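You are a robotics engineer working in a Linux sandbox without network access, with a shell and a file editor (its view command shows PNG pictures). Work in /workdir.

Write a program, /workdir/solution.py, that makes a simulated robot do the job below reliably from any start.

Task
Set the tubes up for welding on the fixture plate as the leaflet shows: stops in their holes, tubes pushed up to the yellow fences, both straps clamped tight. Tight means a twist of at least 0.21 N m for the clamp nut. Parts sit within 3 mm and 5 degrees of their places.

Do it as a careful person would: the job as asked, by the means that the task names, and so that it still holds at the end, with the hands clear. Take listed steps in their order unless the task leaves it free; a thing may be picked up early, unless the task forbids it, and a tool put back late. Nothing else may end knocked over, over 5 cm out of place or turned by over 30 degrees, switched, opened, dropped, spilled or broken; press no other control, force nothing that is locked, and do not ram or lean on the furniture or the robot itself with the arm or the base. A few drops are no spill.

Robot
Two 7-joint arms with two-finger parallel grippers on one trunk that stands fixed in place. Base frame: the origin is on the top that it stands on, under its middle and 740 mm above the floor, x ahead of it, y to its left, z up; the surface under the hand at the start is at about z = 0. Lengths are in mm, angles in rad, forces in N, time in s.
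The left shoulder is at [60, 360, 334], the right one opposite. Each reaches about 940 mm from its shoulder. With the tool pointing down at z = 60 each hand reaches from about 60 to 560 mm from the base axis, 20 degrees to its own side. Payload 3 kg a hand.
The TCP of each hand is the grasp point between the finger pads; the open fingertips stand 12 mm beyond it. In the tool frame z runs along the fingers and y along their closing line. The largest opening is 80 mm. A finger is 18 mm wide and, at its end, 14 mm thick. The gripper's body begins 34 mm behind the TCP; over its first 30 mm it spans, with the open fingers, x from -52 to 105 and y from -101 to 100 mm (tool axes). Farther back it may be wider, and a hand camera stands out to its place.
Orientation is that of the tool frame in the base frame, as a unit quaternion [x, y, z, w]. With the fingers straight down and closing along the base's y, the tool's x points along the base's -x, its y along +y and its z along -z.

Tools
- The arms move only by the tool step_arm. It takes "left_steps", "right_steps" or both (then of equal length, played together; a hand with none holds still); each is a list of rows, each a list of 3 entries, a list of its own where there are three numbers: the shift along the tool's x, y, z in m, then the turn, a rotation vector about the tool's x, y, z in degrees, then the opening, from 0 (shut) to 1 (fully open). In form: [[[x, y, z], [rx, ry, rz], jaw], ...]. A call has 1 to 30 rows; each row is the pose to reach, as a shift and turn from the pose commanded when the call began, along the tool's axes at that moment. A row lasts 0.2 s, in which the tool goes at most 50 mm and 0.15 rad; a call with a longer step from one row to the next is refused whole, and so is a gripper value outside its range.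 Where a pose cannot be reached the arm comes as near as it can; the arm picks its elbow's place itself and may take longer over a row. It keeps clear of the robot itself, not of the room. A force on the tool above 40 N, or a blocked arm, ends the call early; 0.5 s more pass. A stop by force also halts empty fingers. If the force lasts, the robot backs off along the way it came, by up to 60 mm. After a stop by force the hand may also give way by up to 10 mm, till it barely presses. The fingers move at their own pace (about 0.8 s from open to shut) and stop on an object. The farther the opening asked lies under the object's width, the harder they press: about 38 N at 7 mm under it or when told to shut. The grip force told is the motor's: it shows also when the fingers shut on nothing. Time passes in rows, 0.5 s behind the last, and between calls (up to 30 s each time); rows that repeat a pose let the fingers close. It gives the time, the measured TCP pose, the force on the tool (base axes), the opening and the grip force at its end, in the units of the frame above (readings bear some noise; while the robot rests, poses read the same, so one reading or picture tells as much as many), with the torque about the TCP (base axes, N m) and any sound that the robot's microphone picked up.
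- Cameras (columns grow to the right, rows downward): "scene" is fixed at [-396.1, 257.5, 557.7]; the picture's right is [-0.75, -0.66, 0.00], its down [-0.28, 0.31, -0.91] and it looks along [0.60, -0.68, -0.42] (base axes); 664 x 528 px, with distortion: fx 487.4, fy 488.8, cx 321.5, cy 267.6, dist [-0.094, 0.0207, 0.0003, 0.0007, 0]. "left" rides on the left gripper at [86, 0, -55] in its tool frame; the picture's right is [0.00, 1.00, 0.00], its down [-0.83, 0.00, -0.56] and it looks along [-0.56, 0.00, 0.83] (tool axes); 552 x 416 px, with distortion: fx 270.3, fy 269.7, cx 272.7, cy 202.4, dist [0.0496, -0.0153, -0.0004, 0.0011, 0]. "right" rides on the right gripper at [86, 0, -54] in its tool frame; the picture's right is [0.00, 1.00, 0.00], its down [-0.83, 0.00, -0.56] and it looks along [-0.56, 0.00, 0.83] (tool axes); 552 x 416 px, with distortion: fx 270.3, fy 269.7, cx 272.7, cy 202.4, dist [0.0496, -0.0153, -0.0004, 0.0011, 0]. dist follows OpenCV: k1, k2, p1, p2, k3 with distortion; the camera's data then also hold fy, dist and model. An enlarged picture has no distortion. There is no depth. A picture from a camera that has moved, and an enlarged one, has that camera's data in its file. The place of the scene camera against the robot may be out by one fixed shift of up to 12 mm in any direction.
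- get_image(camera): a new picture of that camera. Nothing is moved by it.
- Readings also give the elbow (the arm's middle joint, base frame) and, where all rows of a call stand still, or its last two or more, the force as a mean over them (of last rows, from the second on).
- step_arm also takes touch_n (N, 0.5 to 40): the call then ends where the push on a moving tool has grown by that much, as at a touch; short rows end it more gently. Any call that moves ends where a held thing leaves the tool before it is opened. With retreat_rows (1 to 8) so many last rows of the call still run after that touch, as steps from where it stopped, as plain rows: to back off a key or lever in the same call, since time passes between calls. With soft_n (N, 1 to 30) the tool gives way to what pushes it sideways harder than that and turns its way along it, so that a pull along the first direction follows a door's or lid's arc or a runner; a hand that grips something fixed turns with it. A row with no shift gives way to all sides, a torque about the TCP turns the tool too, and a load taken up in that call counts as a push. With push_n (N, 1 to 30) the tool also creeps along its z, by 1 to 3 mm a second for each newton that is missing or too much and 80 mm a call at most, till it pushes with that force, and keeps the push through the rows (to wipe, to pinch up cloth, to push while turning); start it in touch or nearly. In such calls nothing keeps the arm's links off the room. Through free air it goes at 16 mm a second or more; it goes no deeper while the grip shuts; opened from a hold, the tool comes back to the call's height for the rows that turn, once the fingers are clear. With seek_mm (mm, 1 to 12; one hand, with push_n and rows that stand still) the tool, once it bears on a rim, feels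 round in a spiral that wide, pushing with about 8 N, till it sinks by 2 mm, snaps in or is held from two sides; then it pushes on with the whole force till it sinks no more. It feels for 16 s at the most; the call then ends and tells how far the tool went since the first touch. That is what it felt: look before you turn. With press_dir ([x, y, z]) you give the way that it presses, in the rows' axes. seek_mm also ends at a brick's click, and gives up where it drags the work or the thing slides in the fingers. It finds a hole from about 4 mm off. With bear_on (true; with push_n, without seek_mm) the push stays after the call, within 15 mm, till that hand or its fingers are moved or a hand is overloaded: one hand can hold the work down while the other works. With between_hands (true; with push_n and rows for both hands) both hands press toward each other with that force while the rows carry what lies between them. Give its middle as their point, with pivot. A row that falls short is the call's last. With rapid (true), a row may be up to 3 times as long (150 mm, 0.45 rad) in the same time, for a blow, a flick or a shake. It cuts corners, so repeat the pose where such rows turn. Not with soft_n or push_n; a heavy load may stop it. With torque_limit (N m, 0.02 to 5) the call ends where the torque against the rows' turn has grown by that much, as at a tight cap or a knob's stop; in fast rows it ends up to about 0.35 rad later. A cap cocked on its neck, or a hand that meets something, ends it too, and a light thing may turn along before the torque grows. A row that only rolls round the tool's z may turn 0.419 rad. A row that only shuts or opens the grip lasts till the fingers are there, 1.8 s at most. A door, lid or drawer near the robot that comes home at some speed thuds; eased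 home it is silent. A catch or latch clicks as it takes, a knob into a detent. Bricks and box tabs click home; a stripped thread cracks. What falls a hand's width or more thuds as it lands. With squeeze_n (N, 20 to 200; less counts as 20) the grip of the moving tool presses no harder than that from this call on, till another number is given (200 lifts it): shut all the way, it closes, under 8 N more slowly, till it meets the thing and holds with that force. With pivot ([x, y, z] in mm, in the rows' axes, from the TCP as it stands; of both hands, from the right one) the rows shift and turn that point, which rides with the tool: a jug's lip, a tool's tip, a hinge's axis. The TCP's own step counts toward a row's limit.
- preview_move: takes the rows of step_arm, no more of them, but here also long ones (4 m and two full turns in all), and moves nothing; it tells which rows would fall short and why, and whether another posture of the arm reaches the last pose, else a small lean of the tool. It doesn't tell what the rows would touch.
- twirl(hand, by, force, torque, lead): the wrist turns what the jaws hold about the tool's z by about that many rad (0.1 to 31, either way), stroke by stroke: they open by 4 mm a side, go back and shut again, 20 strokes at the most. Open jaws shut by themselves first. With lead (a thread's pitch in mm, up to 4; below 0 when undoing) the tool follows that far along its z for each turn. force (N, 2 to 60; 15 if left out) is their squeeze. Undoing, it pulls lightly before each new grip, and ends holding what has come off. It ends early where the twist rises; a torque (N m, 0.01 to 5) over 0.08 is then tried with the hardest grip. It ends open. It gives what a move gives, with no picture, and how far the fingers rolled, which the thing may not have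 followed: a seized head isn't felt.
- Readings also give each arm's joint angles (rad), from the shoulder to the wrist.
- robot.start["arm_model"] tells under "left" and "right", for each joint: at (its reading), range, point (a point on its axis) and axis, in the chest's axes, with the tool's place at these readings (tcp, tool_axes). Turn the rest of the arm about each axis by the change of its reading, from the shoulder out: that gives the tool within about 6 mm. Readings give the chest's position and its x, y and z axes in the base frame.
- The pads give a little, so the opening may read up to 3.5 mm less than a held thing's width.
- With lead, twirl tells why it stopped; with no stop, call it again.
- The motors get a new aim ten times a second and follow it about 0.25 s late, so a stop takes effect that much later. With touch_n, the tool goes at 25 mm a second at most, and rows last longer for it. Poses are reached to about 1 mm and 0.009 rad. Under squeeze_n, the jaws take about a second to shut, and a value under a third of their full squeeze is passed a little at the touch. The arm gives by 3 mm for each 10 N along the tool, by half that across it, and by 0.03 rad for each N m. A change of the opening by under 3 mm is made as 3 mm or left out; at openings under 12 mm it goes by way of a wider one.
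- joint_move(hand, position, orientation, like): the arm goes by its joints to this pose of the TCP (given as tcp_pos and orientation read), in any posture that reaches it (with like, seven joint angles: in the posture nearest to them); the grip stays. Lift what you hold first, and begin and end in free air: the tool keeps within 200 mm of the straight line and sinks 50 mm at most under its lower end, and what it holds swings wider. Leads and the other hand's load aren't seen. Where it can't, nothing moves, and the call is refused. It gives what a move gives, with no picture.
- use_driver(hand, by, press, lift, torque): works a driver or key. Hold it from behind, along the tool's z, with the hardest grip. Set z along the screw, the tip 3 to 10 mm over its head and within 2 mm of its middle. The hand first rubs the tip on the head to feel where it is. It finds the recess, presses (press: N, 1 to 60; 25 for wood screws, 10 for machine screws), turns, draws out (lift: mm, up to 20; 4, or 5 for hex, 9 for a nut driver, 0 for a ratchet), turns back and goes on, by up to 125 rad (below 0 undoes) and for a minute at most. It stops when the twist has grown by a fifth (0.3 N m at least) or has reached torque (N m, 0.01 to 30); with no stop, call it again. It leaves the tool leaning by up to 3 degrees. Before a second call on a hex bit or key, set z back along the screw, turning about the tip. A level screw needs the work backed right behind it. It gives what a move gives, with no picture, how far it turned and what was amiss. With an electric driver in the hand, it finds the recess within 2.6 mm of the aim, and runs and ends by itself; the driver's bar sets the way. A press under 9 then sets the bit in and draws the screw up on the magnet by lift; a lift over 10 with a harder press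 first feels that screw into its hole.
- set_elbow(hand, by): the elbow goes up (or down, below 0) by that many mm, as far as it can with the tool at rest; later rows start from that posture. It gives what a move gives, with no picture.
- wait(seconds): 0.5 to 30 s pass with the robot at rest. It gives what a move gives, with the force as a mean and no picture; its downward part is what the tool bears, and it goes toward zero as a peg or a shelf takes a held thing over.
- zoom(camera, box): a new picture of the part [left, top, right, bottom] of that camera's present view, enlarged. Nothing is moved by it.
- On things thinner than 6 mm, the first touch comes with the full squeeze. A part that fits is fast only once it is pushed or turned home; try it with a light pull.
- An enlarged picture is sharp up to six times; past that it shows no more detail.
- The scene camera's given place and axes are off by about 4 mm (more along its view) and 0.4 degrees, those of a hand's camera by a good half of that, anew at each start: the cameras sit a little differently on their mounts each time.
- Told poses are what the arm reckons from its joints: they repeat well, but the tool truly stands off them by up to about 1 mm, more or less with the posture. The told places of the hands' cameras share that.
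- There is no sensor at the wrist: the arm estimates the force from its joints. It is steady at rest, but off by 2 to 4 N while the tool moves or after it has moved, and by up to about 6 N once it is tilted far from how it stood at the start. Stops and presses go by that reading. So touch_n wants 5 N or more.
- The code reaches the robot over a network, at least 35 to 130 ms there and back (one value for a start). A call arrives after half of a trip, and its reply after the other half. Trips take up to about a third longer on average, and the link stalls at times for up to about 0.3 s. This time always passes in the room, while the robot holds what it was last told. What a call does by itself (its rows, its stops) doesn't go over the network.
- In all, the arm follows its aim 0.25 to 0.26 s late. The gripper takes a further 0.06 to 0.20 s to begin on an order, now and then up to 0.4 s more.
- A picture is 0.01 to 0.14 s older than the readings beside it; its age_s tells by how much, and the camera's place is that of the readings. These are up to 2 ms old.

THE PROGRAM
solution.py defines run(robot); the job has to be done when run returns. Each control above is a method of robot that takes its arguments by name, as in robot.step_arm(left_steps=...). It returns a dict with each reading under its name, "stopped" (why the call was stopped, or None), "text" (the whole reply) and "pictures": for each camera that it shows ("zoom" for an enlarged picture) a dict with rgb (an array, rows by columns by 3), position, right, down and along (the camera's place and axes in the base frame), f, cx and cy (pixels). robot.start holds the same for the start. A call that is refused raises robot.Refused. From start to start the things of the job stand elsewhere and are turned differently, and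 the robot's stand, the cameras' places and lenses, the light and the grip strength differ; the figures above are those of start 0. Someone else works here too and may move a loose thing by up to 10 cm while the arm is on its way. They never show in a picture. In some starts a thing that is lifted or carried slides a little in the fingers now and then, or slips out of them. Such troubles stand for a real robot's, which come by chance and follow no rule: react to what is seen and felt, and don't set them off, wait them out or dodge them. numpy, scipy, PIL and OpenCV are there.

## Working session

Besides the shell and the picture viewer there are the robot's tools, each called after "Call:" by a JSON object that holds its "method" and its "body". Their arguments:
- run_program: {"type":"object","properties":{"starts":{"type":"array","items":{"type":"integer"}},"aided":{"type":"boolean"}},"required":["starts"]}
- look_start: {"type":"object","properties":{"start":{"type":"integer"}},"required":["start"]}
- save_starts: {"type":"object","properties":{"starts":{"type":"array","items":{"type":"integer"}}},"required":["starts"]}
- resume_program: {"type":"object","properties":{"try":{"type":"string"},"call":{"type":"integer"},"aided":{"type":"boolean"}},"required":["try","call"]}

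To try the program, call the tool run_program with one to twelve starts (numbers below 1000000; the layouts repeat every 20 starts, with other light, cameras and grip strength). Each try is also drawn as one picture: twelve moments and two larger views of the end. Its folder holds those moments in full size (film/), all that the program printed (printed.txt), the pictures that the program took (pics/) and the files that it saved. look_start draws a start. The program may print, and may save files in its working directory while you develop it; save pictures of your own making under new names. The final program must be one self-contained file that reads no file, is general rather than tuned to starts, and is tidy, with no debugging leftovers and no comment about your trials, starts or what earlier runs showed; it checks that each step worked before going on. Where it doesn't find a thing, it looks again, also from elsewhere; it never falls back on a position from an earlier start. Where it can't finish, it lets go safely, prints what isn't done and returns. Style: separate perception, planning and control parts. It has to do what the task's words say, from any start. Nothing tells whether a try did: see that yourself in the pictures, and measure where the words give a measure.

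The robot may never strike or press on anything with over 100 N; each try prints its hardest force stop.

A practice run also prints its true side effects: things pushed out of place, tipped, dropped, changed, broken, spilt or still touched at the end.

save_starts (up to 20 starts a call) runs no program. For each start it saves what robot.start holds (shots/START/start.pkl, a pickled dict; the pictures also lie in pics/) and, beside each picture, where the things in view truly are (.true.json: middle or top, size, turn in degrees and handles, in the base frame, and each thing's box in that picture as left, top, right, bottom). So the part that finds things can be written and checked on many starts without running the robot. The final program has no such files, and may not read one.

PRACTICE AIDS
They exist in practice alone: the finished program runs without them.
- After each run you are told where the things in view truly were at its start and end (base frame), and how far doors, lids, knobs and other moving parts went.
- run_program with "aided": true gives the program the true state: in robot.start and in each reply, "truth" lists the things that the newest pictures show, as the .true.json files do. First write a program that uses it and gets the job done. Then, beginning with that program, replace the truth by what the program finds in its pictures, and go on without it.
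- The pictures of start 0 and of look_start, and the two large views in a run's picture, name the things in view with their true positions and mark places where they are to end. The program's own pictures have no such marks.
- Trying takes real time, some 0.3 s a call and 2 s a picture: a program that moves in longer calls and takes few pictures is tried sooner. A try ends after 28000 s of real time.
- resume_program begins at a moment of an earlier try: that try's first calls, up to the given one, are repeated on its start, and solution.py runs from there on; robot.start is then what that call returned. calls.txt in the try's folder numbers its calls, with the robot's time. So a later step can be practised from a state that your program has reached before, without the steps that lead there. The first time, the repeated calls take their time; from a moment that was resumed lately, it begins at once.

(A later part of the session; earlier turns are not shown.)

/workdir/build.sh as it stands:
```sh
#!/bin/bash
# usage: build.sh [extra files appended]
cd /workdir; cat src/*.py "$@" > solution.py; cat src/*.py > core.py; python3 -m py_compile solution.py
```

Call:
{"method": "run_program", "body": {"starts": [310,311,312,313,314,315,316,317,323,338,339,358]}}

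```text
start 310: the program ran to its end; ended at 1483 s after 792 calls; force stops 0; side effects: none; picture: runs/062_start310/film.png
truly, at the start (base frame, mm): long tube middle [429.0, 5.0, 13.0], turned -7.0 degrees; long tube middle [340.0, -56.0, 13.0], turned 1.0 degrees; short tube middle [287.0, -143.0, 13.0], turned 154.0 degrees; short tube middle [508.0, -124.0, 13.0], turned -4.0 degrees; short tube middle [472.0, -710.0, 13.0], turned -11.0 degrees; round stop middle [354.0, -557.0, 17.0], turned 23.0 degrees; round stop middle [492.0, -502.0, 17.0], turned -165.0 degrees; round stop middle [150.0, -511.0, 12.0], turned 90.0 degrees; round stop middle [88.0, -591.0, 17.0], turned 11.0 degrees; round stop middle [150.0, -626.0, 17.0], turned -139.0 degrees; round stop middle [340.0, -699.0, 17.0], turned 93.0 degrees; clamp strap middle [433.0, -609.0, 6.0], turned -85.0 degrees; clamp strap middle [425.0, -656.0, 6.0], turned -90.0 degrees; clamp nut middle [486.0, -444.0, 6.0], turned 96.0 degrees; clamp nut middle [462.0, -245.0, 6.0], turned -161.0 degrees; stop block middle [260.0, -665.0, 9.0], turned -90.0 degrees
truly, at the end (base frame, mm): long tube middle [241.0, -365.0, 33.0], turned 90.0 degrees; long tube middle [390.0, -365.0, 33.0], turned -90.0 degrees; short tube middle [316.0, -340.0, 33.0], turned 0.0 degrees; short tube middle [316.0, -240.0, 33.0], turned 0.0 degrees; short tube middle [316.0, -489.0, 33.0], turned 180.0 degrees; round stop middle [315.0, -515.0, 26.0], turned 63.0 degrees; round stop middle [215.0, -265.0, 26.0], turned 74.0 degrees; round stop middle [315.0, -465.0, 26.0], turned 90.0 degrees; round stop middle [315.0, -365.0, 26.0], turned -123.0 degrees; round stop middle [315.0, -315.0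, 26.0], turned -108.0 degrees; round stop middle [215.0, -465.0, 26.0], turned -28.0 degrees; clamp strap middle [315.0, -265.0, 51.0], turned -90.0 degrees; clamp strap middle [314.0, -415.0, 51.0], turned -90.0 degrees; clamp nut middle [315.0, -415.0, 63.0], turned 74.0 degrees; clamp nut middle [315.0, -265.0, 63.0], turned -106.0 degrees; stop block middle [260.0, -665.0, 9.0], turned -90.0 degrees
Looking again: the stop at (354, -557) is no longer there.
The tubes are set up and both straps are clamped.

start 311: the program ran to its end; ended at 1361 s after 698 calls; force stops 1, the hardest at 40 N; side effects: none; picture: runs/062_start311/film.png
truly, at the start (base frame, mm): long tube middle [419.0, -76.0, 13.0], turned -1.0 degrees; long tube middle [323.0, -143.0, 13.0], turned 7.0 degrees; short tube middle [230.0, -246.0, 13.0], turned -158.0 degrees; short tube middle [455.0, -244.0, 13.0], turned -10.0 degrees; short tube middle [428.0, -836.0, 13.0], turned 155.0 degrees; round stop middle [144.0, -550.0, 17.0], turned 4.0 degrees; round stop middle [44.0, -823.0, 17.0], turned 82.0 degrees; round stop middle [270.0, -878.0, 17.0], turned 127.0 degrees; round stop middle [465.0, -484.0, 17.0], turned -138.0 degrees; round stop middle [518.0, -543.0, 17.0], turned 116.0 degrees; round stop middle [502.0, -615.0, 17.0], turned -118.0 degrees; clamp strap middle [81.0, -654.0, 6.0], turned -10.0 degrees; clamp strap middle [425.0, -756.0, 6.0], turned -90.0 degrees; clamp nut middle [478.0, -329.0, 6.0], turned -18.0 degrees; clamp nut middle [548.0, -716.0, 6.0], turned 30.0 degrees; rubber glide middle [414.0, -6.0, 6.0], turned -90.0 degrees
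truly, at the end (base frame, mm): long tube middle [241.0, -465.0, 33.0], turned -90.0 degrees; long tube middle [390.0, -465.0, 33.0], turned 90.0 degrees; short tube middle [316.0, -441.0, 33.0], turned -180.0 degrees; short tube middle [316.0, -341.0, 33.0], turned 0.0 degrees; short tube middle [316.0, -590.0, 33.0], turned 180.0 degrees; round stop middle [315.0, -565.0, 26.0], turned 64.0 degrees; round stop middle [315.0, -465.0, 26.0], turned -155.0 degrees; round stop middle [315.0, -615.0, 26.0], turned -113.0 degrees; round stop middle [215.0, -365.0, 26.0], turned -3.0 degrees; round stop middle [215.0, -565.0, 26.0], turned 116.0 degrees; round stop middle [315.0, -415.0, 26.0], turned -102.0 degrees; clamp strap middle [316.0, -365.0, 51.0], turned -90.0 degrees; clamp strap middle [316.0, -515.0, 51.0], turned 90.0 degrees; clamp nut middle [315.0, -365.0, 63.0], turned -20.0 degrees; clamp nut middle [315.0, -515.0, 63.0], turned -167.0 degrees; stop block middle [260.0, -765.0, 9.0], turned -90.0 degrees
The tubes are set up and both straps are clamped.

start 312: the program ran to its end; ended at 1466 s after 751 calls; force stops 0; side effects: none; picture: runs/062_start312/film.png
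truly, at the start (base frame, mm): long tube middle [368.0, -2.0, 13.0], turned -5.0 degrees; long tube middle [365.0, -60.0, 13.0], turned 0.0 degrees; short tube middle [244.0, -129.0, 13.0], turned 22.0 degrees; short tube middle [435.0, -135.0, 13.0], turned 147.0 degrees; short tube middle [392.0, -700.0, 13.0], turned -1.0 degrees; round stop middle [343.0, -560.0, 17.0], turned -141.0 degrees; round stop middle [103.0, -669.0, 17.0], turned 175.0 degrees; round stop middle [96.0, -526.0, 17.0], turned 118.0 degrees; round stop middle [92.0, -621.0, 17.0], turned -36.0 degrees; round stop middle [175.0, -724.0, 17.0], turned 102.0 degrees; round stop middle [476.0, -747.0, 17.0], turned -174.0 degrees; clamp strap middle [425.0, -600.0, 6.0], turned -90.0 degrees; clamp strap middle [469.0, -653.0, 6.0], turned -91.0 degrees; clamp nut middle [498.0, -234.0, 6.0], turned 76.0 degrees; clamp nut middle [480.0, -454.0, 6.0], turned -165.0 degrees; stop block middle [260.0, -665.0, 9.0], turned -90.0 degrees
truly, at the end (base frame, mm): long tube middle [241.0, -365.0, 33.0], turned -90.0 degrees; long tube middle [390.0, -366.0, 33.0], turned -90.0 degrees; short tube middle [316.0, -339.0, 33.0], turned 180.0 degrees; short tube middle [316.0, -240.0, 33.0], turned 0.0 degrees; short tube middle [316.0, -489.0, 33.0], turned -180.0 degrees; round stop middle [215.0, -265.0, 26.0], turned -171.0 degrees; round stop middle [215.0, -465.0, 26.0], turned 10.0 degrees; round stop middle [315.0, -365.0, 26.0], turned 28.0 degrees; round stop middle [315.0, -315.0, 26.0], turned -7.0 degrees; round stop middle [315.0, -465.0, 26.0], turned -168.0 degrees; round stop middle [315.0, -515.0, 26.0], turned -54.0 degrees; clamp strap middle [315.0, -265.0, 51.0], turned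 -90.0 degrees; clamp strap middle [314.0, -415.0, 51.0], turned -90.0 degrees; clamp nut middle [315.0, -415.0, 63.0], turned 87.0 degrees; clamp nut middle [315.0, -265.0, 63.0], turned 85.0 degrees; stop block middle [260.0, -665.0, 9.0], turned -90.0 degrees
Looking again: the stop at (344, -559) is no longer there.
The tubes are set up and both straps are clamped.

start 313: the program ran to its end; ended at 1413 s after 758 calls; force stops 0; side effects: none; picture: runs/062_start313/film.png
truly, at the start (base frame, mm): long tube middle [410.0, -93.0, 13.0], turned -177.0 degrees; long tube middle [331.0, -152.0, 13.0], turned 3.0 degrees; short tube middle [210.0, -234.0, 13.0], turned -165.0 degrees; short tube middle [468.0, -215.0, 13.0], turned -178.0 degrees; short tube middle [459.0, -813.0, 13.0], turned 1.0 degrees; round stop middle [349.0, -833.0, 17.0], turned 28.0 degrees; round stop middle [497.0, -561.0, 17.0], turned -9.0 degrees; round stop middle [569.0, -852.0, 17.0], turned -17.0 degrees; round stop middle [407.0, -875.0, 17.0], turned -52.0 degrees; clamp strap middle [450.0, -710.0, 6.0], turned -92.0 degrees; clamp strap middle [464.0, -756.0, 6.0], turned -88.0 degrees; clamp nut middle [476.0, -662.0, 6.0], turned 80.0 degrees; clamp nut middle [503.0, -409.0, 6.0], turned 9.0 degrees; rubber glide middle [486.0, -6.0, 6.0], turned -90.0 degrees; rubber glide middle [414.0, -6.0, 6.0], turned -90.0 degrees; rubber glide middle [486.0, 66.0, 6.0], turned -90.0 degrees
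truly, at the end (base frame, mm): long tube middle [241.0, -465.0, 33.0], turned 90.0 degrees; long tube middle [390.0, -465.0, 33.0], turned 90.0 degrees; short tube middle [316.0, -441.0, 33.0], turned 180.0 degrees; short tube middle [316.0, -340.0, 33.0], turned 0.0 degrees; short tube middle [316.0, -589.0, 33.0], turned 180.0 degrees; round stop middle [215.0, -365.0, 26.0], turned 166.0 degrees; round stop middle [315.0, -465.0, 26.0], turned 147.0 degrees; round stop middle [215.0, -565.0, 26.0], turned -62.0 degrees; round stop middle [315.0, -415.0, 26.0], turned 21.0 degrees; round stop middle [315.0, -565.0, 26.0], turned 88.0 degrees; round stop middle [315.0, -615.0, 26.0], turned -97.0 degrees; clamp strap middle [315.0, -515.0, 51.0], turned 90.0 degrees; clamp strap middle [315.0, -366.0, 51.0], turned -90.0 degrees; clamp nut middle [315.0, -515.0, 63.0], turned 119.0 degrees; clamp nut middle [315.0, -365.0, 63.0], turned -112.0 degrees; stop block middle [260.0, -765.0, 9.0], turned -90.0 degrees
Looking again: the stop cannot be put in with this grip.
The tubes are set up and both straps are clamped.

start 314: the program ran to its end; ended at 1334 s after 696 calls; force stops 1, the hardest at 40 N; side effects: none; picture: runs/062_start314/film.png
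truly, at the start (base frame, mm): long tube middle [268.0, -80.0, 13.0], turned -2.0 degrees; long tube middle [205.0, -151.0, 13.0], turned -8.0 degrees; short tube middle [267.0, -249.0, 13.0], turned -154.0 degrees; short tube middle [479.0, -347.0, 13.0], turned 66.0 degrees; short tube middle [490.0, -837.0, 13.0], turned -10.0 degrees; round stop middle [73.0, -869.0, 17.0], turned 178.0 degrees; round stop middle [381.0, -807.0, 17.0], turned 148.0 degrees; round stop middle [380.0, -749.0, 17.0], turned 33.0 degrees; round stop middle [233.0, -883.0, 17.0], turned -66.0 degrees; round stop middle [228.0, -661.0, 17.0], turned -55.0 degrees; round stop middle [169.0, -573.0, 17.0], turned -132.0 degrees; clamp strap middle [418.0, -695.0, 6.0], turned -90.0 degrees; clamp strap middle [107.0, -738.0, 6.0], turned 30.0 degrees; clamp nut middle [487.0, -523.0, 6.0], turned -20.0 degrees; clamp nut middle [493.0, -595.0, 6.0], turned -95.0 degrees; rubber glide middle [486.0, -6.0, 6.0], turned -90.0 degrees
truly, at the end (base frame, mm): long tube middle [390.0, -465.0, 33.0], turned -90.0 degrees; long tube middle [241.0, -465.0, 33.0], turned 90.0 degrees; short tube middle [316.0, -440.0, 33.0], turned -180.0 degrees; short tube middle [316.0, -340.0, 33.0], turned -180.0 degrees; short tube middle [316.0, -590.0, 33.0], turned 180.0 degrees; round stop middle [315.0, -565.0, 26.0], turned -47.0 degrees; round stop middle [315.0, -465.0, 26.0], turned -91.0 degrees; round stop middle [315.0, -415.0, 26.0], turned -177.0 degrees; round stop middle [315.0, -615.0, 26.0], turned 54.0 degrees; round stop middle [215.0, -365.0, 26.0], turned -10.0 degrees; round stop middle [215.0, -565.0, 26.0], turned -133.0 degrees; clamp strap middle [315.0, -515.0, 51.0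], turned 90.0 degrees; clamp strap middle [314.0, -365.0, 51.0], turned -90.0 degrees; clamp nut middle [315.0, -365.0, 63.0], turned -155.0 degrees; clamp nut middle [315.0, -515.0, 63.0], turned -153.0 degrees; stop block middle [260.0, -765.0, 9.0], turned -90.0 degrees
Looking again: the strap is not in the fingers.
The tubes are set up and both straps are clamped.

start 315: the program ran to its end; ended at 1528 s after 792 calls; force stops 0; side effects: none; picture: runs/062_start315/film.png
truly, at the start (base frame, mm): long tube middle [336.0, 3.0, 13.0], turned -6.0 degrees; long tube middle [428.0, -91.0, 13.0], turned 1.0 degrees; short tube middle [153.0, -152.0, 13.0], turned 51.0 degrees; short tube middle [494.0, -232.0, 13.0], turned -93.0 degrees; short tube middle [392.0, -731.0, 13.0], turned 164.0 degrees; round stop middle [234.0, -559.0, 17.0], turned -23.0 degrees; round stop middle [27.0, -670.0, 17.0], turned 55.0 degrees; round stop middle [438.0, -497.0, 17.0], turned 86.0 degrees; round stop middle [492.0, -499.0, 17.0], turned -7.0 degrees; round stop middle [433.0, -583.0, 17.0], turned 92.0 degrees; round stop middle [469.0, -430.0, 12.0], turned -98.0 degrees; clamp strap middle [413.0, -647.0, 6.0], turned -82.0 degrees; clamp nut middle [501.0, -438.0, 6.0], turned -108.0 degrees; clamp nut middle [497.0, -360.0, 6.0], turned -158.0 degrees; rubber glide middle [486.0, 94.0, 6.0], turned -90.0 degrees; welding leaflet middle [644.0, -345.0, 133.0], turned -89.0 degrees
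truly, at the end (base frame, mm): long tube middle [241.0, -365.0, 33.0], turned -90.0 degrees; long tube middle [390.0, -365.0, 33.0], turned -90.0 degrees; short tube middle [316.0, -240.0, 33.0], turned 180.0 degrees; short tube middle [316.0, -490.0, 33.0], turned 0.0 degrees; short tube middle [316.0, -340.0, 33.0], turned 0.0 degrees; round stop middle [215.0, -465.0, 26.0], turned 157.0 degrees; round stop middle [315.0, -365.0, 26.0], turned -36.0 degrees; round stop middle [315.0, -465.0, 26.0], turned 116.0 degrees; round stop middle [315.0, -315.0, 26.0], turned 23.0 degrees; round stop middle [215.0, -265.0, 26.0], turned -28.0 degrees; round stop middle [315.0, -515.0, 26.0], turned -48.0 degrees; clamp strap middle [315.0, -416.0, 51.0], turned -90.0 degrees; clamp strap middle [314.0, -264.0, 51.0], turned -90.0 degrees; clamp nut middle [315.0, -415.0, 63.0], turned -89.0 degrees; clamp nut middle [315.0, -265.0, 63.0], turned 138.0 degrees; stop block middle [260.0, -665.0, 9.0], turned -90.0 degrees
The tubes are set up and both straps are clamped.

start 316: the program ran to its end; ended at 1585 s after 767 calls; force stops 0; side effects: none; picture: runs/062_start316/film.png
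truly, at the start (base frame, mm): long tube middle [300.0, 104.0, 13.0], turned 3.0 degrees; long tube middle [347.0, 46.0, 13.0], turned 1.0 degrees; short tube middle [115.0, -78.0, 13.0], turned -17.0 degrees; short tube middle [466.0, -88.0, 13.0], turned 97.0 degrees; short tube middle [453.0, -613.0, 13.0], turned 180.0 degrees; round stop middle [466.0, -360.0, 17.0], turned -94.0 degrees; round stop middle [338.0, -457.0, 17.0], turned -57.0 degrees; round stop middle [96.0, -629.0, 17.0], turned 150.0 degrees; round stop middle [399.0, -658.0, 17.0], turned -145.0 degrees; round stop middle [179.0, -527.0, 17.0], turned 76.0 degrees; clamp strap middle [419.0, -511.0, 6.0], turned -93.0 degrees; clamp strap middle [414.0, -569.0, 6.0], turned -89.0 degrees; clamp nut middle [496.0, -422.0, 6.0], turned -22.0 degrees; clamp nut middle [473.0, -272.0, 6.0], turned -20.0 degrees; welding leaflet middle [644.0, -237.0, 133.0], turned -91.0 degrees; stop block middle [260.0, -565.0, 9.0], turned -90.0 degrees
truly, at the end (base frame, mm): long tube middle [241.0, -265.0, 33.0], turned -90.0 degrees; long tube middle [390.0, -265.0, 33.0], turned -90.0 degrees; short tube middle [316.0, -241.0, 33.0], turned -1.0 degrees; short tube middle [315.0, -140.0, 33.0], turned 180.0 degrees; short tube middle [316.0, -391.0, 33.0], turned 0.0 degrees; round stop middle [215.0, -165.0, 26.0], turned -49.0 degrees; round stop middle [315.0, -215.0, 26.0], turned -117.0 degrees; round stop middle [315.0, -415.0, 26.0], turned -45.0 degrees; round stop middle [315.0, -265.0, 26.0], turned 13.0 degrees; round stop middle [315.0, -365.0, 26.0], turned 35.0 degrees; round stop middle [215.0, -365.0, 26.0], turned 32.0 degrees; clamp strap middle [315.0, -165.0, 51.0], turned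 90.0 degrees; clamp strap middle [315.0, -315.0, 51.0], turned -90.0 degrees; clamp nut middle [315.0, -315.0, 63.0], turned 37.0 degrees; clamp nut middle [315.0, -165.0, 63.0], turned -142.0 degrees; stop block middle [260.0, -565.0, 9.0], turned -90.0 degrees
Looking again: the stop is not in the fingers.
The tubes are set up and both straps are clamped.

start 317: the program ran to its end; ended at 1615 s after 851 calls; force stops 0; side effects: none; picture: runs/062_start317/film.png
truly, at the start (base frame, mm): long tube middle [347.0, -69.0, 13.0], turned -2.0 degrees; long tube middle [275.0, -159.0, 13.0], turned 0.0 degrees; short tube middle [476.0, -416.0, 13.0], turned -112.0 degrees; short tube middle [323.0, -248.0, 13.0], turned -47.0 degrees; short tube middle [424.0, -806.0, 13.0], turned -2.0 degrees; round stop middle [368.0, -875.0, 17.0], turned 176.0 degrees; round stop middle [471.0, -656.0, 17.0], turned -114.0 degrees; round stop middle [177.0, -678.0, 17.0], turned -34.0 degrees; round stop middle [613.0, -806.0, 17.0], turned 143.0 degrees; round stop middle [225.0, -876.0, 17.0], turned 139.0 degrees; round stop middle [122.0, -566.0, 17.0], turned 19.0 degrees; clamp strap middle [425.0, -700.0, 6.0], turned -90.0 degrees; clamp strap middle [420.0, -752.0, 6.0], turned -81.0 degrees; clamp nut middle [458.0, -534.0, 6.0], turned 93.0 degrees; clamp nut middle [473.0, -583.0, 6.0], turned -98.0 degrees; stop block middle [260.0, -765.0, 9.0], turned -90.0 degrees
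truly, at the end (base frame, mm): long tube middle [241.0, -465.0, 33.0], turned -90.0 degrees; long tube middle [390.0, -466.0, 33.0], turned 90.0 degrees; short tube middle [316.0, -441.0, 33.0], turned 0.0 degrees; short tube middle [316.0, -340.0, 33.0], turned 0.0 degrees; short tube middle [316.0, -589.0, 33.0], turned 180.0 degrees; round stop middle [315.0, -565.0, 26.0], turned -63.0 degrees; round stop middle [215.0, -565.0, 26.0], turned -132.0 degrees; round stop middle [215.0, -365.0, 26.0], turned 86.0 degrees; round stop middle [315.0, -465.0, 26.0], turned -126.0 degrees; round stop middle [315.0, -615.0, 26.0], turned -86.0 degrees; round stop middle [315.0, -415.0, 26.0], turned -37.0 degrees; clamp strap middle [314.0, -516.0, 51.0], turned 90.0 degrees; clamp strap middle [316.0, -365.0, 51.0], turned -90.0 degrees; clamp nut middle [315.0, -515.0, 63.0], turned 48.0 degrees; clamp nut middle [315.0, -365.0, 63.0], turned 159.0 degrees; stop block middle [260.0, -765.0, 9.0], turned -90.0 degrees
The tubes are set up and both straps are clamped.

start 323: the program ran to its end; ended at 1827 s after 946 calls; force stops 0; side effects: none; picture: runs/062_start323/film.png
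truly, at the start (base frame, mm): long tube middle [443.0, 79.0, 13.0], turned -2.0 degrees; long tube middle [472.0, -50.0, 13.0], turned -7.0 degrees; short tube middle [158.0, -92.0, 13.0], turned -14.0 degrees; short tube middle [493.0, -260.0, 13.0], turned 69.0 degrees; short tube middle [370.0, -725.0, 13.0], turned -176.0 degrees; round stop middle [99.0, -710.0, 17.0], turned -94.0 degrees; round stop middle [169.0, -373.0, 17.0], turned 69.0 degrees; round stop middle [450.0, -452.0, 17.0], turned 46.0 degrees; clamp strap middle [439.0, -554.0, 6.0], turned -91.0 degrees; clamp strap middle [411.0, -603.0, 6.0], turned -89.0 degrees; clamp nut middle [490.0, -681.0, 6.0], turned 6.0 degrees; clamp nut middle [506.0, -503.0, 6.0], turned 158.0 degrees; welding leaflet middle [645.0, -382.0, 133.0], turned -89.0 degrees; rubber glide middle [486.0, 144.0, 6.0], turned -90.0 degrees; rubber glide middle [414.0, 144.0, 6.0], turned -90.0 degrees; knurled foot middle [331.0, 144.0, 24.0], turned -90.0 degrees
truly, at the end (base frame, mm): long tube middle [240.0, -315.0, 33.0], turned 90.0 degrees; long tube middle [390.0, -316.0, 33.0], turned 90.0 degrees; short tube middle [315.0, -290.0, 33.0], turned -180.0 degrees; short tube middle [315.0, -190.0, 33.0], turned 0.0 degrees; short tube middle [316.0, -439.0, 33.0], turned -180.0 degrees; round stop middle [215.0, -215.0, 26.0], turned -101.0 degrees; round stop middle [315.0, -265.0, 26.0], turned 86.0 degrees; round stop middle [315.0, -315.0, 26.0], turned -106.0 degrees; round stop middle [215.0, -415.0, 26.0], turned 3.0 degrees; round stop middle [315.0, -415.0, 26.0], turned 76.0 degrees; round stop middle [315.0, -465.0, 26.0], turned 47.0 degrees; clamp strap middle [314.0, -215.0, 51.0], turned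 -90.0 degrees; clamp strap middle [315.0, -365.0, 51.0], turned 90.0 degrees; clamp nut middle [315.0, -365.0, 63.0], turned -76.0 degrees; clamp nut middle [315.0, -215.0, 63.0], turned -170.0 degrees; stop block middle [260.0, -615.0, 9.0], turned -90.0 degrees
Planning anew: the stop at (170, -649) lies otherwise than it seemed.
Planning anew: the stop at (171, -653) lies otherwise than it seemed.
Looking again: the long tube is not in the fingers.
Looking again: the short tube is not in the fingers.
Looking again: the strap is not in the fingers.
The tubes are set up and both straps are clamped.

start 338: the program ran to its end; ended at 1924 s after 1018 calls; force stops 0; side effects: none; picture: runs/062_start338/film.png
truly, at the start (base frame, mm): long tube middle [374.0, 4.0, 13.0], turned 1.0 degrees; long tube middle [294.0, -54.0, 13.0], turned 0.0 degrees; short tube middle [237.0, -153.0, 13.0], turned -157.0 degrees; short tube middle [423.0, -328.0, 13.0], turned -109.0 degrees; short tube middle [352.0, -716.0, 13.0], turned -1.0 degrees; round stop middle [411.0, -512.0, 17.0], turned -92.0 degrees; round stop middle [345.0, -581.0, 12.0], turned -1.0 degrees; round stop middle [400.0, -557.0, 17.0], turned 22.0 degrees; round stop middle [369.0, -656.0, 17.0], turned -157.0 degrees; round stop middle [296.0, -595.0, 17.0], turned -54.0 degrees; clamp strap middle [443.0, -603.0, 6.0], turned 91.0 degrees; clamp strap middle [430.0, -761.0, 6.0], turned -89.0 degrees; clamp nut middle [438.0, -177.0, 6.0], turned 94.0 degrees; clamp nut middle [438.0, -438.0, 6.0], turned -103.0 degrees; welding leaflet middle [580.0, -356.0, 133.0], turned -93.0 degrees; rubber glide middle [436.0, 94.0, 6.0], turned -90.0 degrees
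truly, at the end (base frame, mm): long tube middle [191.0, -365.0, 33.0], turned 90.0 degrees; long tube middle [340.0, -366.0, 33.0], turned 90.0 degrees; short tube middle [266.0, -240.0, 33.0], turned 0.0 degrees; short tube middle [266.0, -340.0, 33.0], turned 0.0 degrees; short tube middle [266.0, -490.0, 33.0], turned 180.0 degrees; round stop middle [265.0, -515.0, 26.0], turned -114.0 degrees; round stop middle [265.0, -465.0, 26.0], turned 169.0 degrees; round stop middle [165.0, -265.0, 26.0], turned -140.0 degrees; round stop middle [165.0, -465.0, 26.0], turned 127.0 degrees; round stop middle [265.0, -365.0, 26.0], turned 128.0 degrees; round stop middle [265.0, -315.0, 26.0], turned 35.0 degrees; clamp strap middle [265.0, -265.0, 51.0], turned 90.0 degrees; clamp strap middle [265.0, -415.0, 51.0], turned 90.0 degrees; clamp nut middle [265.0, -415.0, 63.0], turned -145.0 degrees; clamp nut middle [265.0, -265.0, 63.0], turned 93.0 degrees; stop block middle [210.0, -665.0, 9.0], turned -90.0 degrees
Looking again: the stop at (411, -512) is no longer there.
Planning anew: there is less room for the hand than it seemed.
Planning anew: the stop at (67, -631) lies otherwise than it seemed.
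Planning anew: the stop at (67, -631) lies otherwise than it seemed.
The tubes are set up and both straps are clamped.

start 339: the program ran to its end; ended at 1510 s after 769 calls; force stops 0; side effects: none; picture: runs/062_start339/film.png
truly, at the start (base frame, mm): long tube middle [469.0, -81.0, 13.0], turned 0.0 degrees; long tube middle [231.0, -180.0, 13.0], turned -15.0 degrees; short tube middle [293.0, -270.0, 13.0], turned 5.0 degrees; short tube middle [446.0, -225.0, 13.0], turned 8.0 degrees; short tube middle [394.0, -848.0, 13.0], turned 165.0 degrees; round stop middle [270.0, -661.0, 17.0], turned -70.0 degrees; round stop middle [137.0, -619.0, 17.0], turned -23.0 degrees; round stop middle [210.0, -877.0, 17.0], turned -74.0 degrees; round stop middle [143.0, -435.0, 12.0], turned 93.0 degrees; round stop middle [623.0, -782.0, 17.0], turned -128.0 degrees; round stop middle [137.0, -794.0, 17.0], turned -163.0 degrees; clamp strap middle [423.0, -688.0, 6.0], turned -95.0 degrees; clamp strap middle [462.0, -760.0, 6.0], turned -87.0 degrees; clamp nut middle [475.0, -449.0, 6.0], turned -176.0 degrees; clamp nut middle [458.0, -526.0, 6.0], turned 73.0 degrees; rubber glide middle [486.0, -6.0, 6.0], turned -90.0 degrees
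truly, at the end (base frame, mm): long tube middle [241.0, -465.0, 33.0], turned -90.0 degrees; long tube middle [390.0, -465.0, 33.0], turned 90.0 degrees; short tube middle [316.0, -440.0, 33.0], turned 0.0 degrees; short tube middle [315.0, -340.0, 33.0], turned -180.0 degrees; short tube middle [316.0, -590.0, 33.0], turned 0.0 degrees; round stop middle [215.0, -365.0, 26.0], turned -25.0 degrees; round stop middle [315.0, -415.0, 26.0], turned 8.0 degrees; round stop middle [315.0, -565.0, 26.0], turned 32.0 degrees; round stop middle [315.0, -615.0, 26.0], turned 179.0 degrees; round stop middle [315.0, -465.0, 26.0], turned -142.0 degrees; round stop middle [215.0, -565.0, 26.0], turned -43.0 degrees; clamp strap middle [315.0, -366.0, 51.0], turned -90.0 degrees; clamp strap middle [315.0, -515.0, 51.0], turned 90.0 degrees; clamp nut middle [315.0, -365.0, 63.0], turned 40.0 degrees; clamp nut middle [315.0, -515.0, 63.0], turned 4.0 degrees; stop block middle [260.0, -765.0, 9.0], turned -90.0 degrees
The tubes are set up and both straps are clamped.

start 358: the program ran to its end; ended at 1889 s after 959 calls; force stops 0; side effects: none; picture: runs/062_start358/film.png
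truly, at the start (base frame, mm): long tube middle [374.0, 4.0, 13.0], turned 1.0 degrees; long tube middle [294.0, -54.0, 13.0], turned 0.0 degrees; short tube middle [237.0, -153.0, 13.0], turned -157.0 degrees; short tube middle [423.0, -328.0, 13.0], turned -109.0 degrees; short tube middle [352.0, -716.0, 13.0], turned -1.0 degrees; round stop middle [411.0, -512.0, 17.0], turned -92.0 degrees; round stop middle [345.0, -581.0, 12.0], turned -1.0 degrees; round stop middle [400.0, -557.0, 17.0], turned 22.0 degrees; round stop middle [369.0, -656.0, 17.0], turned -157.0 degrees; round stop middle [296.0, -595.0, 17.0], turned -54.0 degrees; clamp strap middle [443.0, -603.0, 6.0], turned 91.0 degrees; clamp strap middle [430.0, -761.0, 6.0], turned -89.0 degrees; clamp nut middle [438.0, -177.0, 6.0], turned 94.0 degrees; clamp nut middle [438.0, -438.0, 6.0], turned -103.0 degrees; welding leaflet middle [580.0, -356.0, 133.0], turned -93.0 degrees; rubber glide middle [436.0, 94.0, 6.0], turned -90.0 degrees
truly, at the end (base frame, mm): long tube middle [190.0, -365.0, 33.0], turned 90.0 degrees; long tube middle [340.0, -365.0, 33.0], turned 90.0 degrees; short tube middle [265.0, -240.0, 33.0], turned 0.0 degrees; short tube middle [266.0, -340.0, 33.0], turned 0.0 degrees; short tube middle [266.0, -490.0, 33.0], turned -180.0 degrees; round stop middle [165.0, -465.0, 26.0], turned -16.0 degrees; round stop middle [265.0, -515.0, 26.0], turned 138.0 degrees; round stop middle [165.0, -265.0, 26.0], turned -140.0 degrees; round stop middle [265.0, -365.0, 26.0], turned 98.0 degrees; round stop middle [265.0, -465.0, 26.0], turned 143.0 degrees; round stop middle [265.0, -315.0, 26.0], turned 35.0 degrees; clamp strap middle [265.0, -265.0, 51.0], turned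 -90.0 degrees; clamp strap middle [265.0, -416.0, 51.0], turned -90.0 degrees; clamp nut middle [265.0, -415.0, 63.0], turned 81.0 degrees; clamp nut middle [265.0, -265.0, 63.0], turned -26.0 degrees; stop block middle [210.0, -665.0, 9.0], turned -90.0 degrees
Looking again: the short tube at (353, -679) is no longer there.
The tubes are set up and both straps are clamped.
```

```bash
cd /workdir; for r in 311 314; do echo "== $r"; grep -n "passed its" -B3 runs/062_start$r/log.txt | cut -c1-170 | head -5; done; echo == 313;  grep -n "PRINT Looking" -B7 runs/062_start313/log.txt | cut -c1-130; for r in 323 338; do echo == $r; grep -n "otherwise" -B2 runs/062_start$r/log.txt | cut -c1-130; done
```

```text
== 311
118- 502 freeing the short tube at (429, -836) Stroke the short tube at (429, -836) 4s
119- 502 drag the short tube at (429, -836) [10.6  22.64  0.  ] (425,-845,39.9 y-115 p-22) cost 2.7
120- 510   settle v41 short tube m 1.00 s 1.00 d [-0.35  0.22  0.  ] at [ 428.84 -835.37   12.95] e 1.00
121: 516   play False [ 424.55 -844.37   40.24] want [ 424.66 -844.15   40.15] F [-0.9  1.2  1.2] in row 5 : passed its limit at 40 N (the readings are from after the sto
== 314
243-1273   roll 0.72 of 2.60 0.12 [ 0.87 -0.11 -0.02] 0.42 in row 8 : the torque grew by the amount asked
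244-1304   roll 0.21 of 2.60 0.12 [ 0.68  0.12 -0.02] 0.25 in row 4 : the torque grew by the amount asked
245-1306   drift 0.00/0.2>0.2 0.01/0.3>0.3 0.02/0.3>0.3 0.03/0.2>0.2 0.03/0.3>0.3 0.02/0.3>0.3 0.03/0.3>0.3 0.04/0.6>0.6 0.04/0.4>0.4 0.06/0.4>0.4 0.06/0.3>0.3 0.07/0.3>0
246:1316   play False [ 313.87 -514.49   81.48] want [ 313.93 -514.63   77.81] F [-2.5  2.5  1.8] in row 12 : passed its limit at 40 N (the readings are from after the st
== 313
68- 278   descend gap 12.0 off [0.2  0.15] cmd [ 0.2   0.15 11.96] deg 0.25 F [-0.1 -0.3  2.1] in row 6 : changed by as much as wa
69- 281   play False [ 314.61 -617.25   47.99] want [ 314.33 -617.43   35.75] F [ 0.5 -0.4 -0.2] in row 6 : changed by as much as 
70- 281   descend gap 12.3 off [-0.21 -0.26] cmd [-0.21 -0.26 12.27] deg 0.49 F [ 0.5 -0.4 -0.2] in row 6 : changed by as much as 
71- 284   play False [ 315.51 -614.65   46.08] want [ 314.83 -615.21   35.76] F [-0.2  1.  -1.1] in row 7 : changed by as much as 
72- 284   descend gap 10.4 off [0.69 0.62] cmd [ 0.69  0.62 10.36] deg 0.53 F [-0.2  1.  -1.1] in row 7 : changed by as much as wa
73- 287   play False [ 313.71 -616.75   47.58] want [ 314.42 -616.28   36.06] F [-0.7  0.6 -0.1] in row 6 : changed by as much as 
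74- 287   descend gap 11.9 off [-0.1  -0.09] cmd [-0.1  -0.09 11.86] deg 0.31 F [-0.7  0.6 -0.1] in row 6 : changed by as much as 
75: 287 PRINT Looking again: the stop cannot be put in with this grip.
== 323
5-  48 pick the stop at (170, -653) cost 0.6 0.2 0.2 (170,-652,28.7 y90 p15) -> (214,-215,37.2 y119 p15) open 40.0 40.0
6-  72   settle v13 stop m 0.86 s 1.00 d [ -0.06   3.67 -11.5 ] at [ 169.81 -648.98   11.32] e 0.60
7:  72 PRINT Planning anew: the stop at (170, -649) lies otherwise than it seemed.
--
39- 176 pick the stop at (173, -652) cost 4.0 0.9 1.1 (165,-648,22.7 y-29 p-37) -> (103,-624,20.6 y0 p53) open 40.0 40.0
40- 184   settle v20 stop m 1.00 s 0.85 d [-2.12 -0.4  11.5 ] at [ 170.89 -652.53   22.82] e 0.60
41: 184 PRINT Planning anew: the stop at (171, -653) lies otherwise than it seemed.
== 338
78- 399 pick the stop at (68, -623) cost 2.3 1.4 0.0 (74,-617,18.8 y45 p54) -> (263,-521,40.9 y75 p-36) open 40.0 40.0
79- 402   settle v35 stop m 0.68 s 0.71 d [-0.84 -8.01 -0.01] at [  66.76 -631.17   11.97] e 0.60
80: 402 PRINT Planning anew: the stop at (67, -631) lies otherwise than it seemed.
--
82- 402 pick the stop at (67, -631) cost 2.3 1.0 0.1 (60,-625,19.5 y-41 p-34) -> (261,-521,40.2 y-119 p56) open 40.0 40.0
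83- 416   settle v36 stop m 1.00 s 1.00 d [ 0.11 -0.3  -0.  ] at [  66.86 -631.48   11.97] e 0.60
84: 416 PRINT Planning anew: the stop at (67, -631) lies otherwise than it seemed.
```

View /workdir/runs/062_start316/film.png

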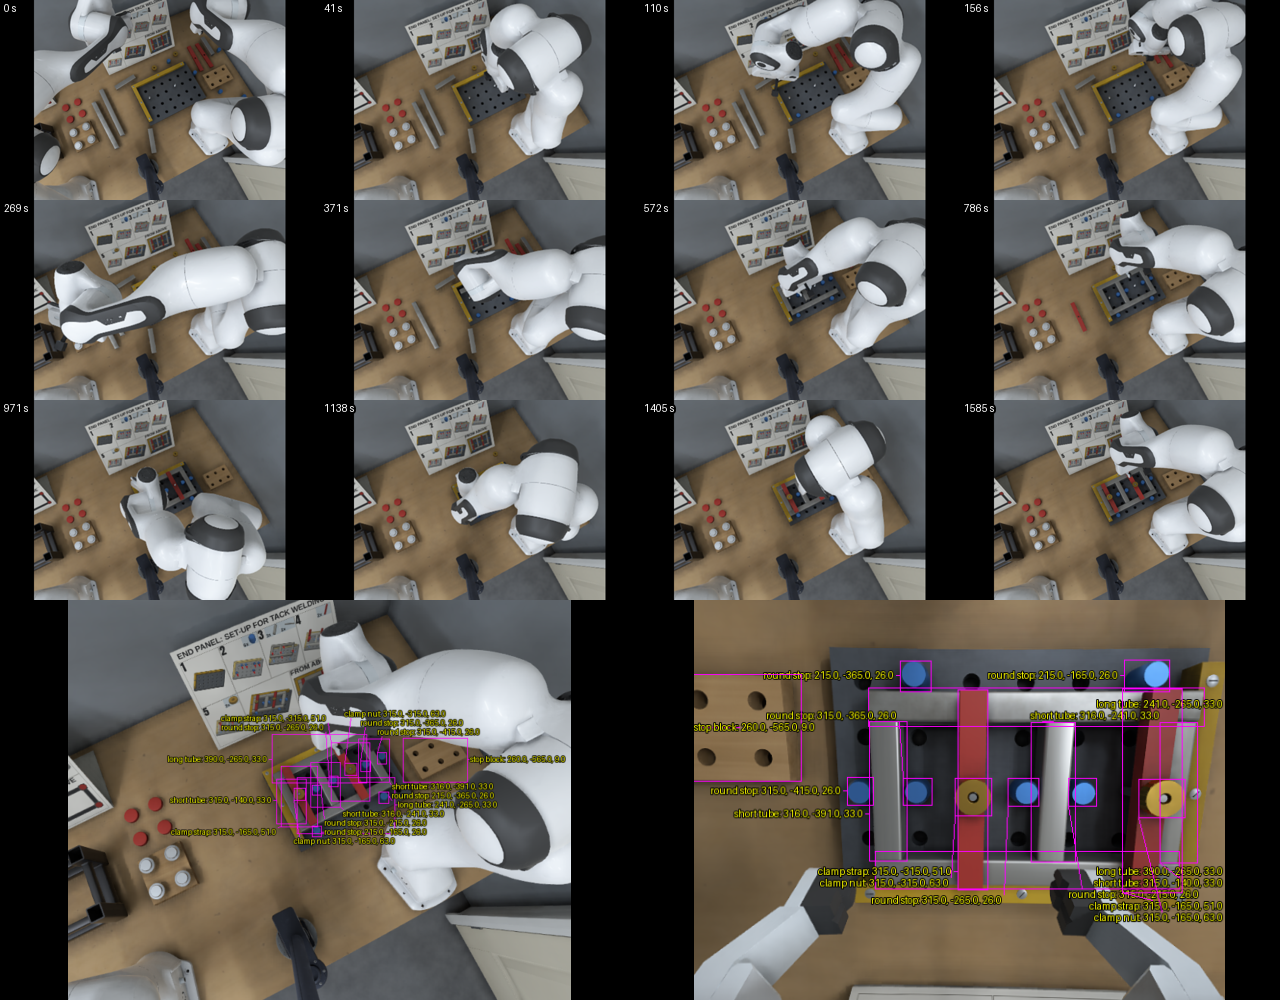

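```bash
cd /workdir; ./build.sh; export OMP_NUM_THREADS=1; cat tools/lint.py | head -30; python3 tools/lint.py; wc solution.py; grep -n -i -E "open\(|pickle|np\.load|imread|imwrite|\.save|truth|debug|trial|layout|start [0-9]|TODO|sleep|practice" solution.py; grep -n "print(" solution.py
```

```text
import ast,re,collections
s=open('/workdir/core.py').read(); t=ast.parse(s)
words=collections.Counter(re.findall(r'[A-Za-z_]\w*',re.sub(r'""".*?"""|#[^\n]*','',s,flags=re.S)))
for n in ast.walk(t):
    names=[]
    if isinstance(n,(ast.FunctionDef,ast.ClassDef)): names=[n.name]
    elif isinstance(n,ast.Name) and isinstance(n.ctx,ast.Store): names=[n.id]
    elif isinstance(n,ast.Attribute) and isinstance(n.ctx,ast.Store):
        if len(re.findall(r'\.'+n.attr+r'\b',s))<2: print('attr unused',n.attr)
    elif isinstance(n,(ast.Import,ast.ImportFrom)): names=[a.asname or a.name for a in n.names]
    for x in names:
        if words[x]<2 and not x.startswith('_'): print('unused',x,n.lineno)
for f in ast.walk(t):
    if isinstance(f,ast.FunctionDef):
        loads={n.id for n in ast.walk(f) if isinstance(n,ast.Name) and isinstance(n.ctx,ast.Load)}
        for x in {a.arg for a in f.args.args}|{n.id for n in ast.walk(f) if isinstance(n,ast.Name) and isinstance(n.ctx,ast.Store)}:
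            if x not in loads and x not in('_','self'): print('local unused',f.name,x)
L=[(i+1,len(l)) for i,l in enumerate(s.split('\n')) if len(l)>100]; print(len(L),'long lines; max',max([l for _,l in L],default=0))
0 long lines; max 0
  3316  18207 153503 solution.py
380:    def reopen(self, part):
387:        self.reopen(part)
2307:            trial = Planner(self.scene.without(removed), self.failed)
2309:                errand = (not self.scene.is_on_plate(part) and trial.raking(part)
2310:                          or removed and trial.can_pick(part, easily=False) or trial.dragging(part))
2312:                errand = (removed and trial.can_pick(part)
2313:                          or not part.kind.is_round and trial.dragging(part))
2790:                    scene.reopen(part)
3239:                        scene.reopen(part)
1123:def footprint(solids, z, margin):
1181:    hidden = reached & ~wood & on_bench(bench, 6) & ~footprint(known, 5, 8)
1223:        free = on_bench(bench, 6) & ~footprint(known, 3, 10)
1371:        values *= ~footprint(solids, floor + 8, 1)
1459:    lain_on = footprint([s for part in scene.loose() for s in part.solids], 8, 10)
3264:                print(f"Once more: {trouble}.")
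3292:                print(f"Planning anew: {misfit}.")
3297:                print(f"Looking again: {trouble}.")
3304:            print("The tubes are set up and both straps are clamped.")
3306:            print(f"The job is not finished: {trouble}.")
3307:            print("Not done: " + ", ".join(f"{action.replace('_', ' ')} ({kind.name})"
3312:                print(f"The hand stays as it is: {further}.")
```

```bash
cd /workdir; grep -n -E '^\s*#|  # |"""' src/10_geometry.py src/25_arm_model.py src/30_views.py src/45_paths.py | grep -v "=====" | sed 's/^src\///; s/  */ /g' | cut -c1-150
```

```text
10_geometry.py:4:# Geometry
10_geometry.py:11: """A step did not work out; the caller may try it another way."""
10_geometry.py:15: """A plan does not fit, though all things are where they are known to be."""
10_geometry.py:19: """The first result that is something, or None."""
10_geometry.py:29: """Rotation matrices about coordinate axis 0, 1 or 2; angle may be an array."""
10_geometry.py:53: """A rigid placement: rotation matrix R and position p."""
10_geometry.py:72: """Moved by a shift and a rotation vector, both along its own axes."""
10_geometry.py:85: """Fingers down. The hand camera faces along yaw; a positive pitch lifts its side."""
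10_geometry.py:90: """From the signed distances to two faces that meet at a right angle."""
10_geometry.py:96: """A box whose upright edges are rounded; fully rounded, it is a cylinder."""
10_geometry.py:112: """The solid between the given limits along the axes of a frame."""
10_geometry.py:123: """Points on the faces of a box."""
10_geometry.py:131: """A row of balls as rows of x, y, z, radius."""
25_arm_model.py:4:# The right arm's kinematics and shape
25_arm_model.py:16:FINGER_REACH = 12.0 # of the fingertips beyond the TCP
25_arm_model.py:18:SELF_MARGIN = 22.0 # that the controller keeps between the arm's own links
25_arm_model.py:51: """Points on both fingers; they flare out behind the pads."""
25_arm_model.py:62: """The hand's shape in the tool frame, closely or roughly."""
25_arm_model.py:71: """Forward kinematics of a stack of joint vectors."""
25_arm_model.py:103: """The postures at a nearby tool pose, by the least motion of the joints that are free."""
25_arm_model.py:121: """How far the balls stay outside the controller's margin round the shoulder."""
25_arm_model.py:137: """Balls given in a moving frame, placed at each of a stack of poses."""
25_arm_model.py:145: """All joint vectors that reach a tool pose, for each given angle of the last joint."""
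30_views.py:4:# Perception: pictures and the outlines in them
30_views.py:7:TUBE_CORNER = 0.6 # by which the rounding takes a tube's bright top in
30_views.py:8:TUBE_SHEEN = 1.5 # by which the light makes that top look narrower or wider
30_views.py:9:SOFT_OUTLINE = 0.7 # over which the sheen on a stop blurs its outline
30_views.py:10:UNSEEN_ENDS = 0.6 # what the ends of a bar count for where they are not in view
30_views.py:11:GLARE = 0.8 # the contrast at which brightness tells an edge better than colour
30_views.py:12:DARK_BORE = 0.3 # the least contrast at the rim of a strap's hole, whatever its colour
30_views.py:24: """The bench's colour under the present light, against which other colours are told."""
30_views.py:39: """How the camera truly sits on the hand, and by how much the joints' readings are off."""
30_views.py:45: """The true pose of something on the hand, from the one that the arm reckons."""
30_views.py:53: """A picture of the hand camera, with the camera's pose and maps of its colours."""
30_views.py:84: """Which rays from the eye pass the arm's own shoulder and elbow."""
30_views.py:91: """The mask of the picture where the directions of its rays pass a test."""
30_views.py:113: """Directions through the pixels, in the camera's own axes."""
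30_views.py:119: """The images' values at a two-dimensional array of points; zero outside the picture."""
30_views.py:127: """Which points are in the picture, with neither fingers nor solids before them."""
30_views.py:134: """The mask of the picture where it looks past fingers and solids down to a level."""
30_views.py:142: """Where the rays of a camera meet the level z."""
30_views.py:148: """How far each ray runs before it meets one of the solids."""
30_views.py:166: """Points on edges, with the direction across each edge as the eye sees it."""
30_views.py:168: across: np.ndarray # away from the thing
30_views.py:169: outer: np.ndarray # whether the background lies beyond the edge
30_views.py:181: """Edge points given in a frame, from the direction along the edge and one away from it."""
30_views.py:193: """The outline of a convex turned shape and the rim of its top; profile lists (r, z) upward."""
30_views.py:215: """The outline of a box."""
30_views.py:228: """The edges of a tube's top; its sides mirror the bench and cannot be told from it."""
30_views.py:241: """The rim of a hole round the frame's origin."""
30_views.py:267: """How far across from each expected edge the picture has one, and whether it has one."""
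30_views.py:301: match: float # the share of the outline in view that the pictures bear out
30_views.py:302: seen: float # the share of the outline that is in view, in the best picture
30_views.py:303: inner: float = 0.0 # as match, for the edges within the outline
30_views.py:304: ends: float = UNSEEN_ENDS # as match, for the edges that fix a bar along its length
30_views.py:312: """Moves a part till its outline matches the views.
30_views.py:315: """
30_views.py:358: """As fit_part, with further tries where a part's outline leaves a doubt.
30_views.py:362: """
45_paths.py:4:# Planning: clearances, postures and paths
45_paths.py:7:FAR = 80.0 # clearances beyond this do not matter
45_paths.py:9:SMOOTH_STEP = 0.6 # that a joint may turn between two poses of a way
45_paths.py:12:LINK_ROOM = 14.0 # that the arm's links always keep
45_paths.py:14:SWAY = np.radians(1.8) # of a load on one leg, beyond which joint_move leaves the direct way
45_paths.py:15:UNFOLDED = np.array([1.9, 1.3]) # angles of the elbow and of the wrist
45_paths.py:20: """For each stack of balls, its least distance to each of the solids."""
45_paths.py:38: """Least distance of the hand from the solids, at each tool pose."""
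45_paths.py:45: """A measure in mm of how freely the arm stands: joint limits, itself and the room."""
45_paths.py:58: """Grows as the elbow leaves its place above the shoulder and as the base turns back."""
45_paths.py:64: """The postures that come of the given ones as the tool goes straight from pose to pose."""
45_paths.py:72: """Postures at the first pose from which the arm passes freely through the rest.
45_paths.py:75: """
45_paths.py:90: """By how much the hand is free to roll back and on about its own axis."""
45_paths.py:107: """Finds a joint-space path through free air for the arm and what it holds."""
45_paths.py:126: """Which postures keep their distance; near the path's ends, as much as those do."""
45_paths.py:146: """One near the direct way, with the arm unfolded more or less."""
45_paths.py:152: """Postures round the direct way, with the tool lifted and drawn away from the foot."""
45_paths.py:165: """Extends a tree of branches toward a posture; True if it gets there."""
45_paths.py:179: """Grows trees from both ends till they meet; returns the postures on the way."""
45_paths.py:189: """The shortest chain of clear legs over some of the via points, or None."""
45_paths.py:210: """The way points of a clear path, or None."""
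45_paths.py:216: """Way points of a leg, so close that the tool goes nearly straight and tilts evenly."""
```

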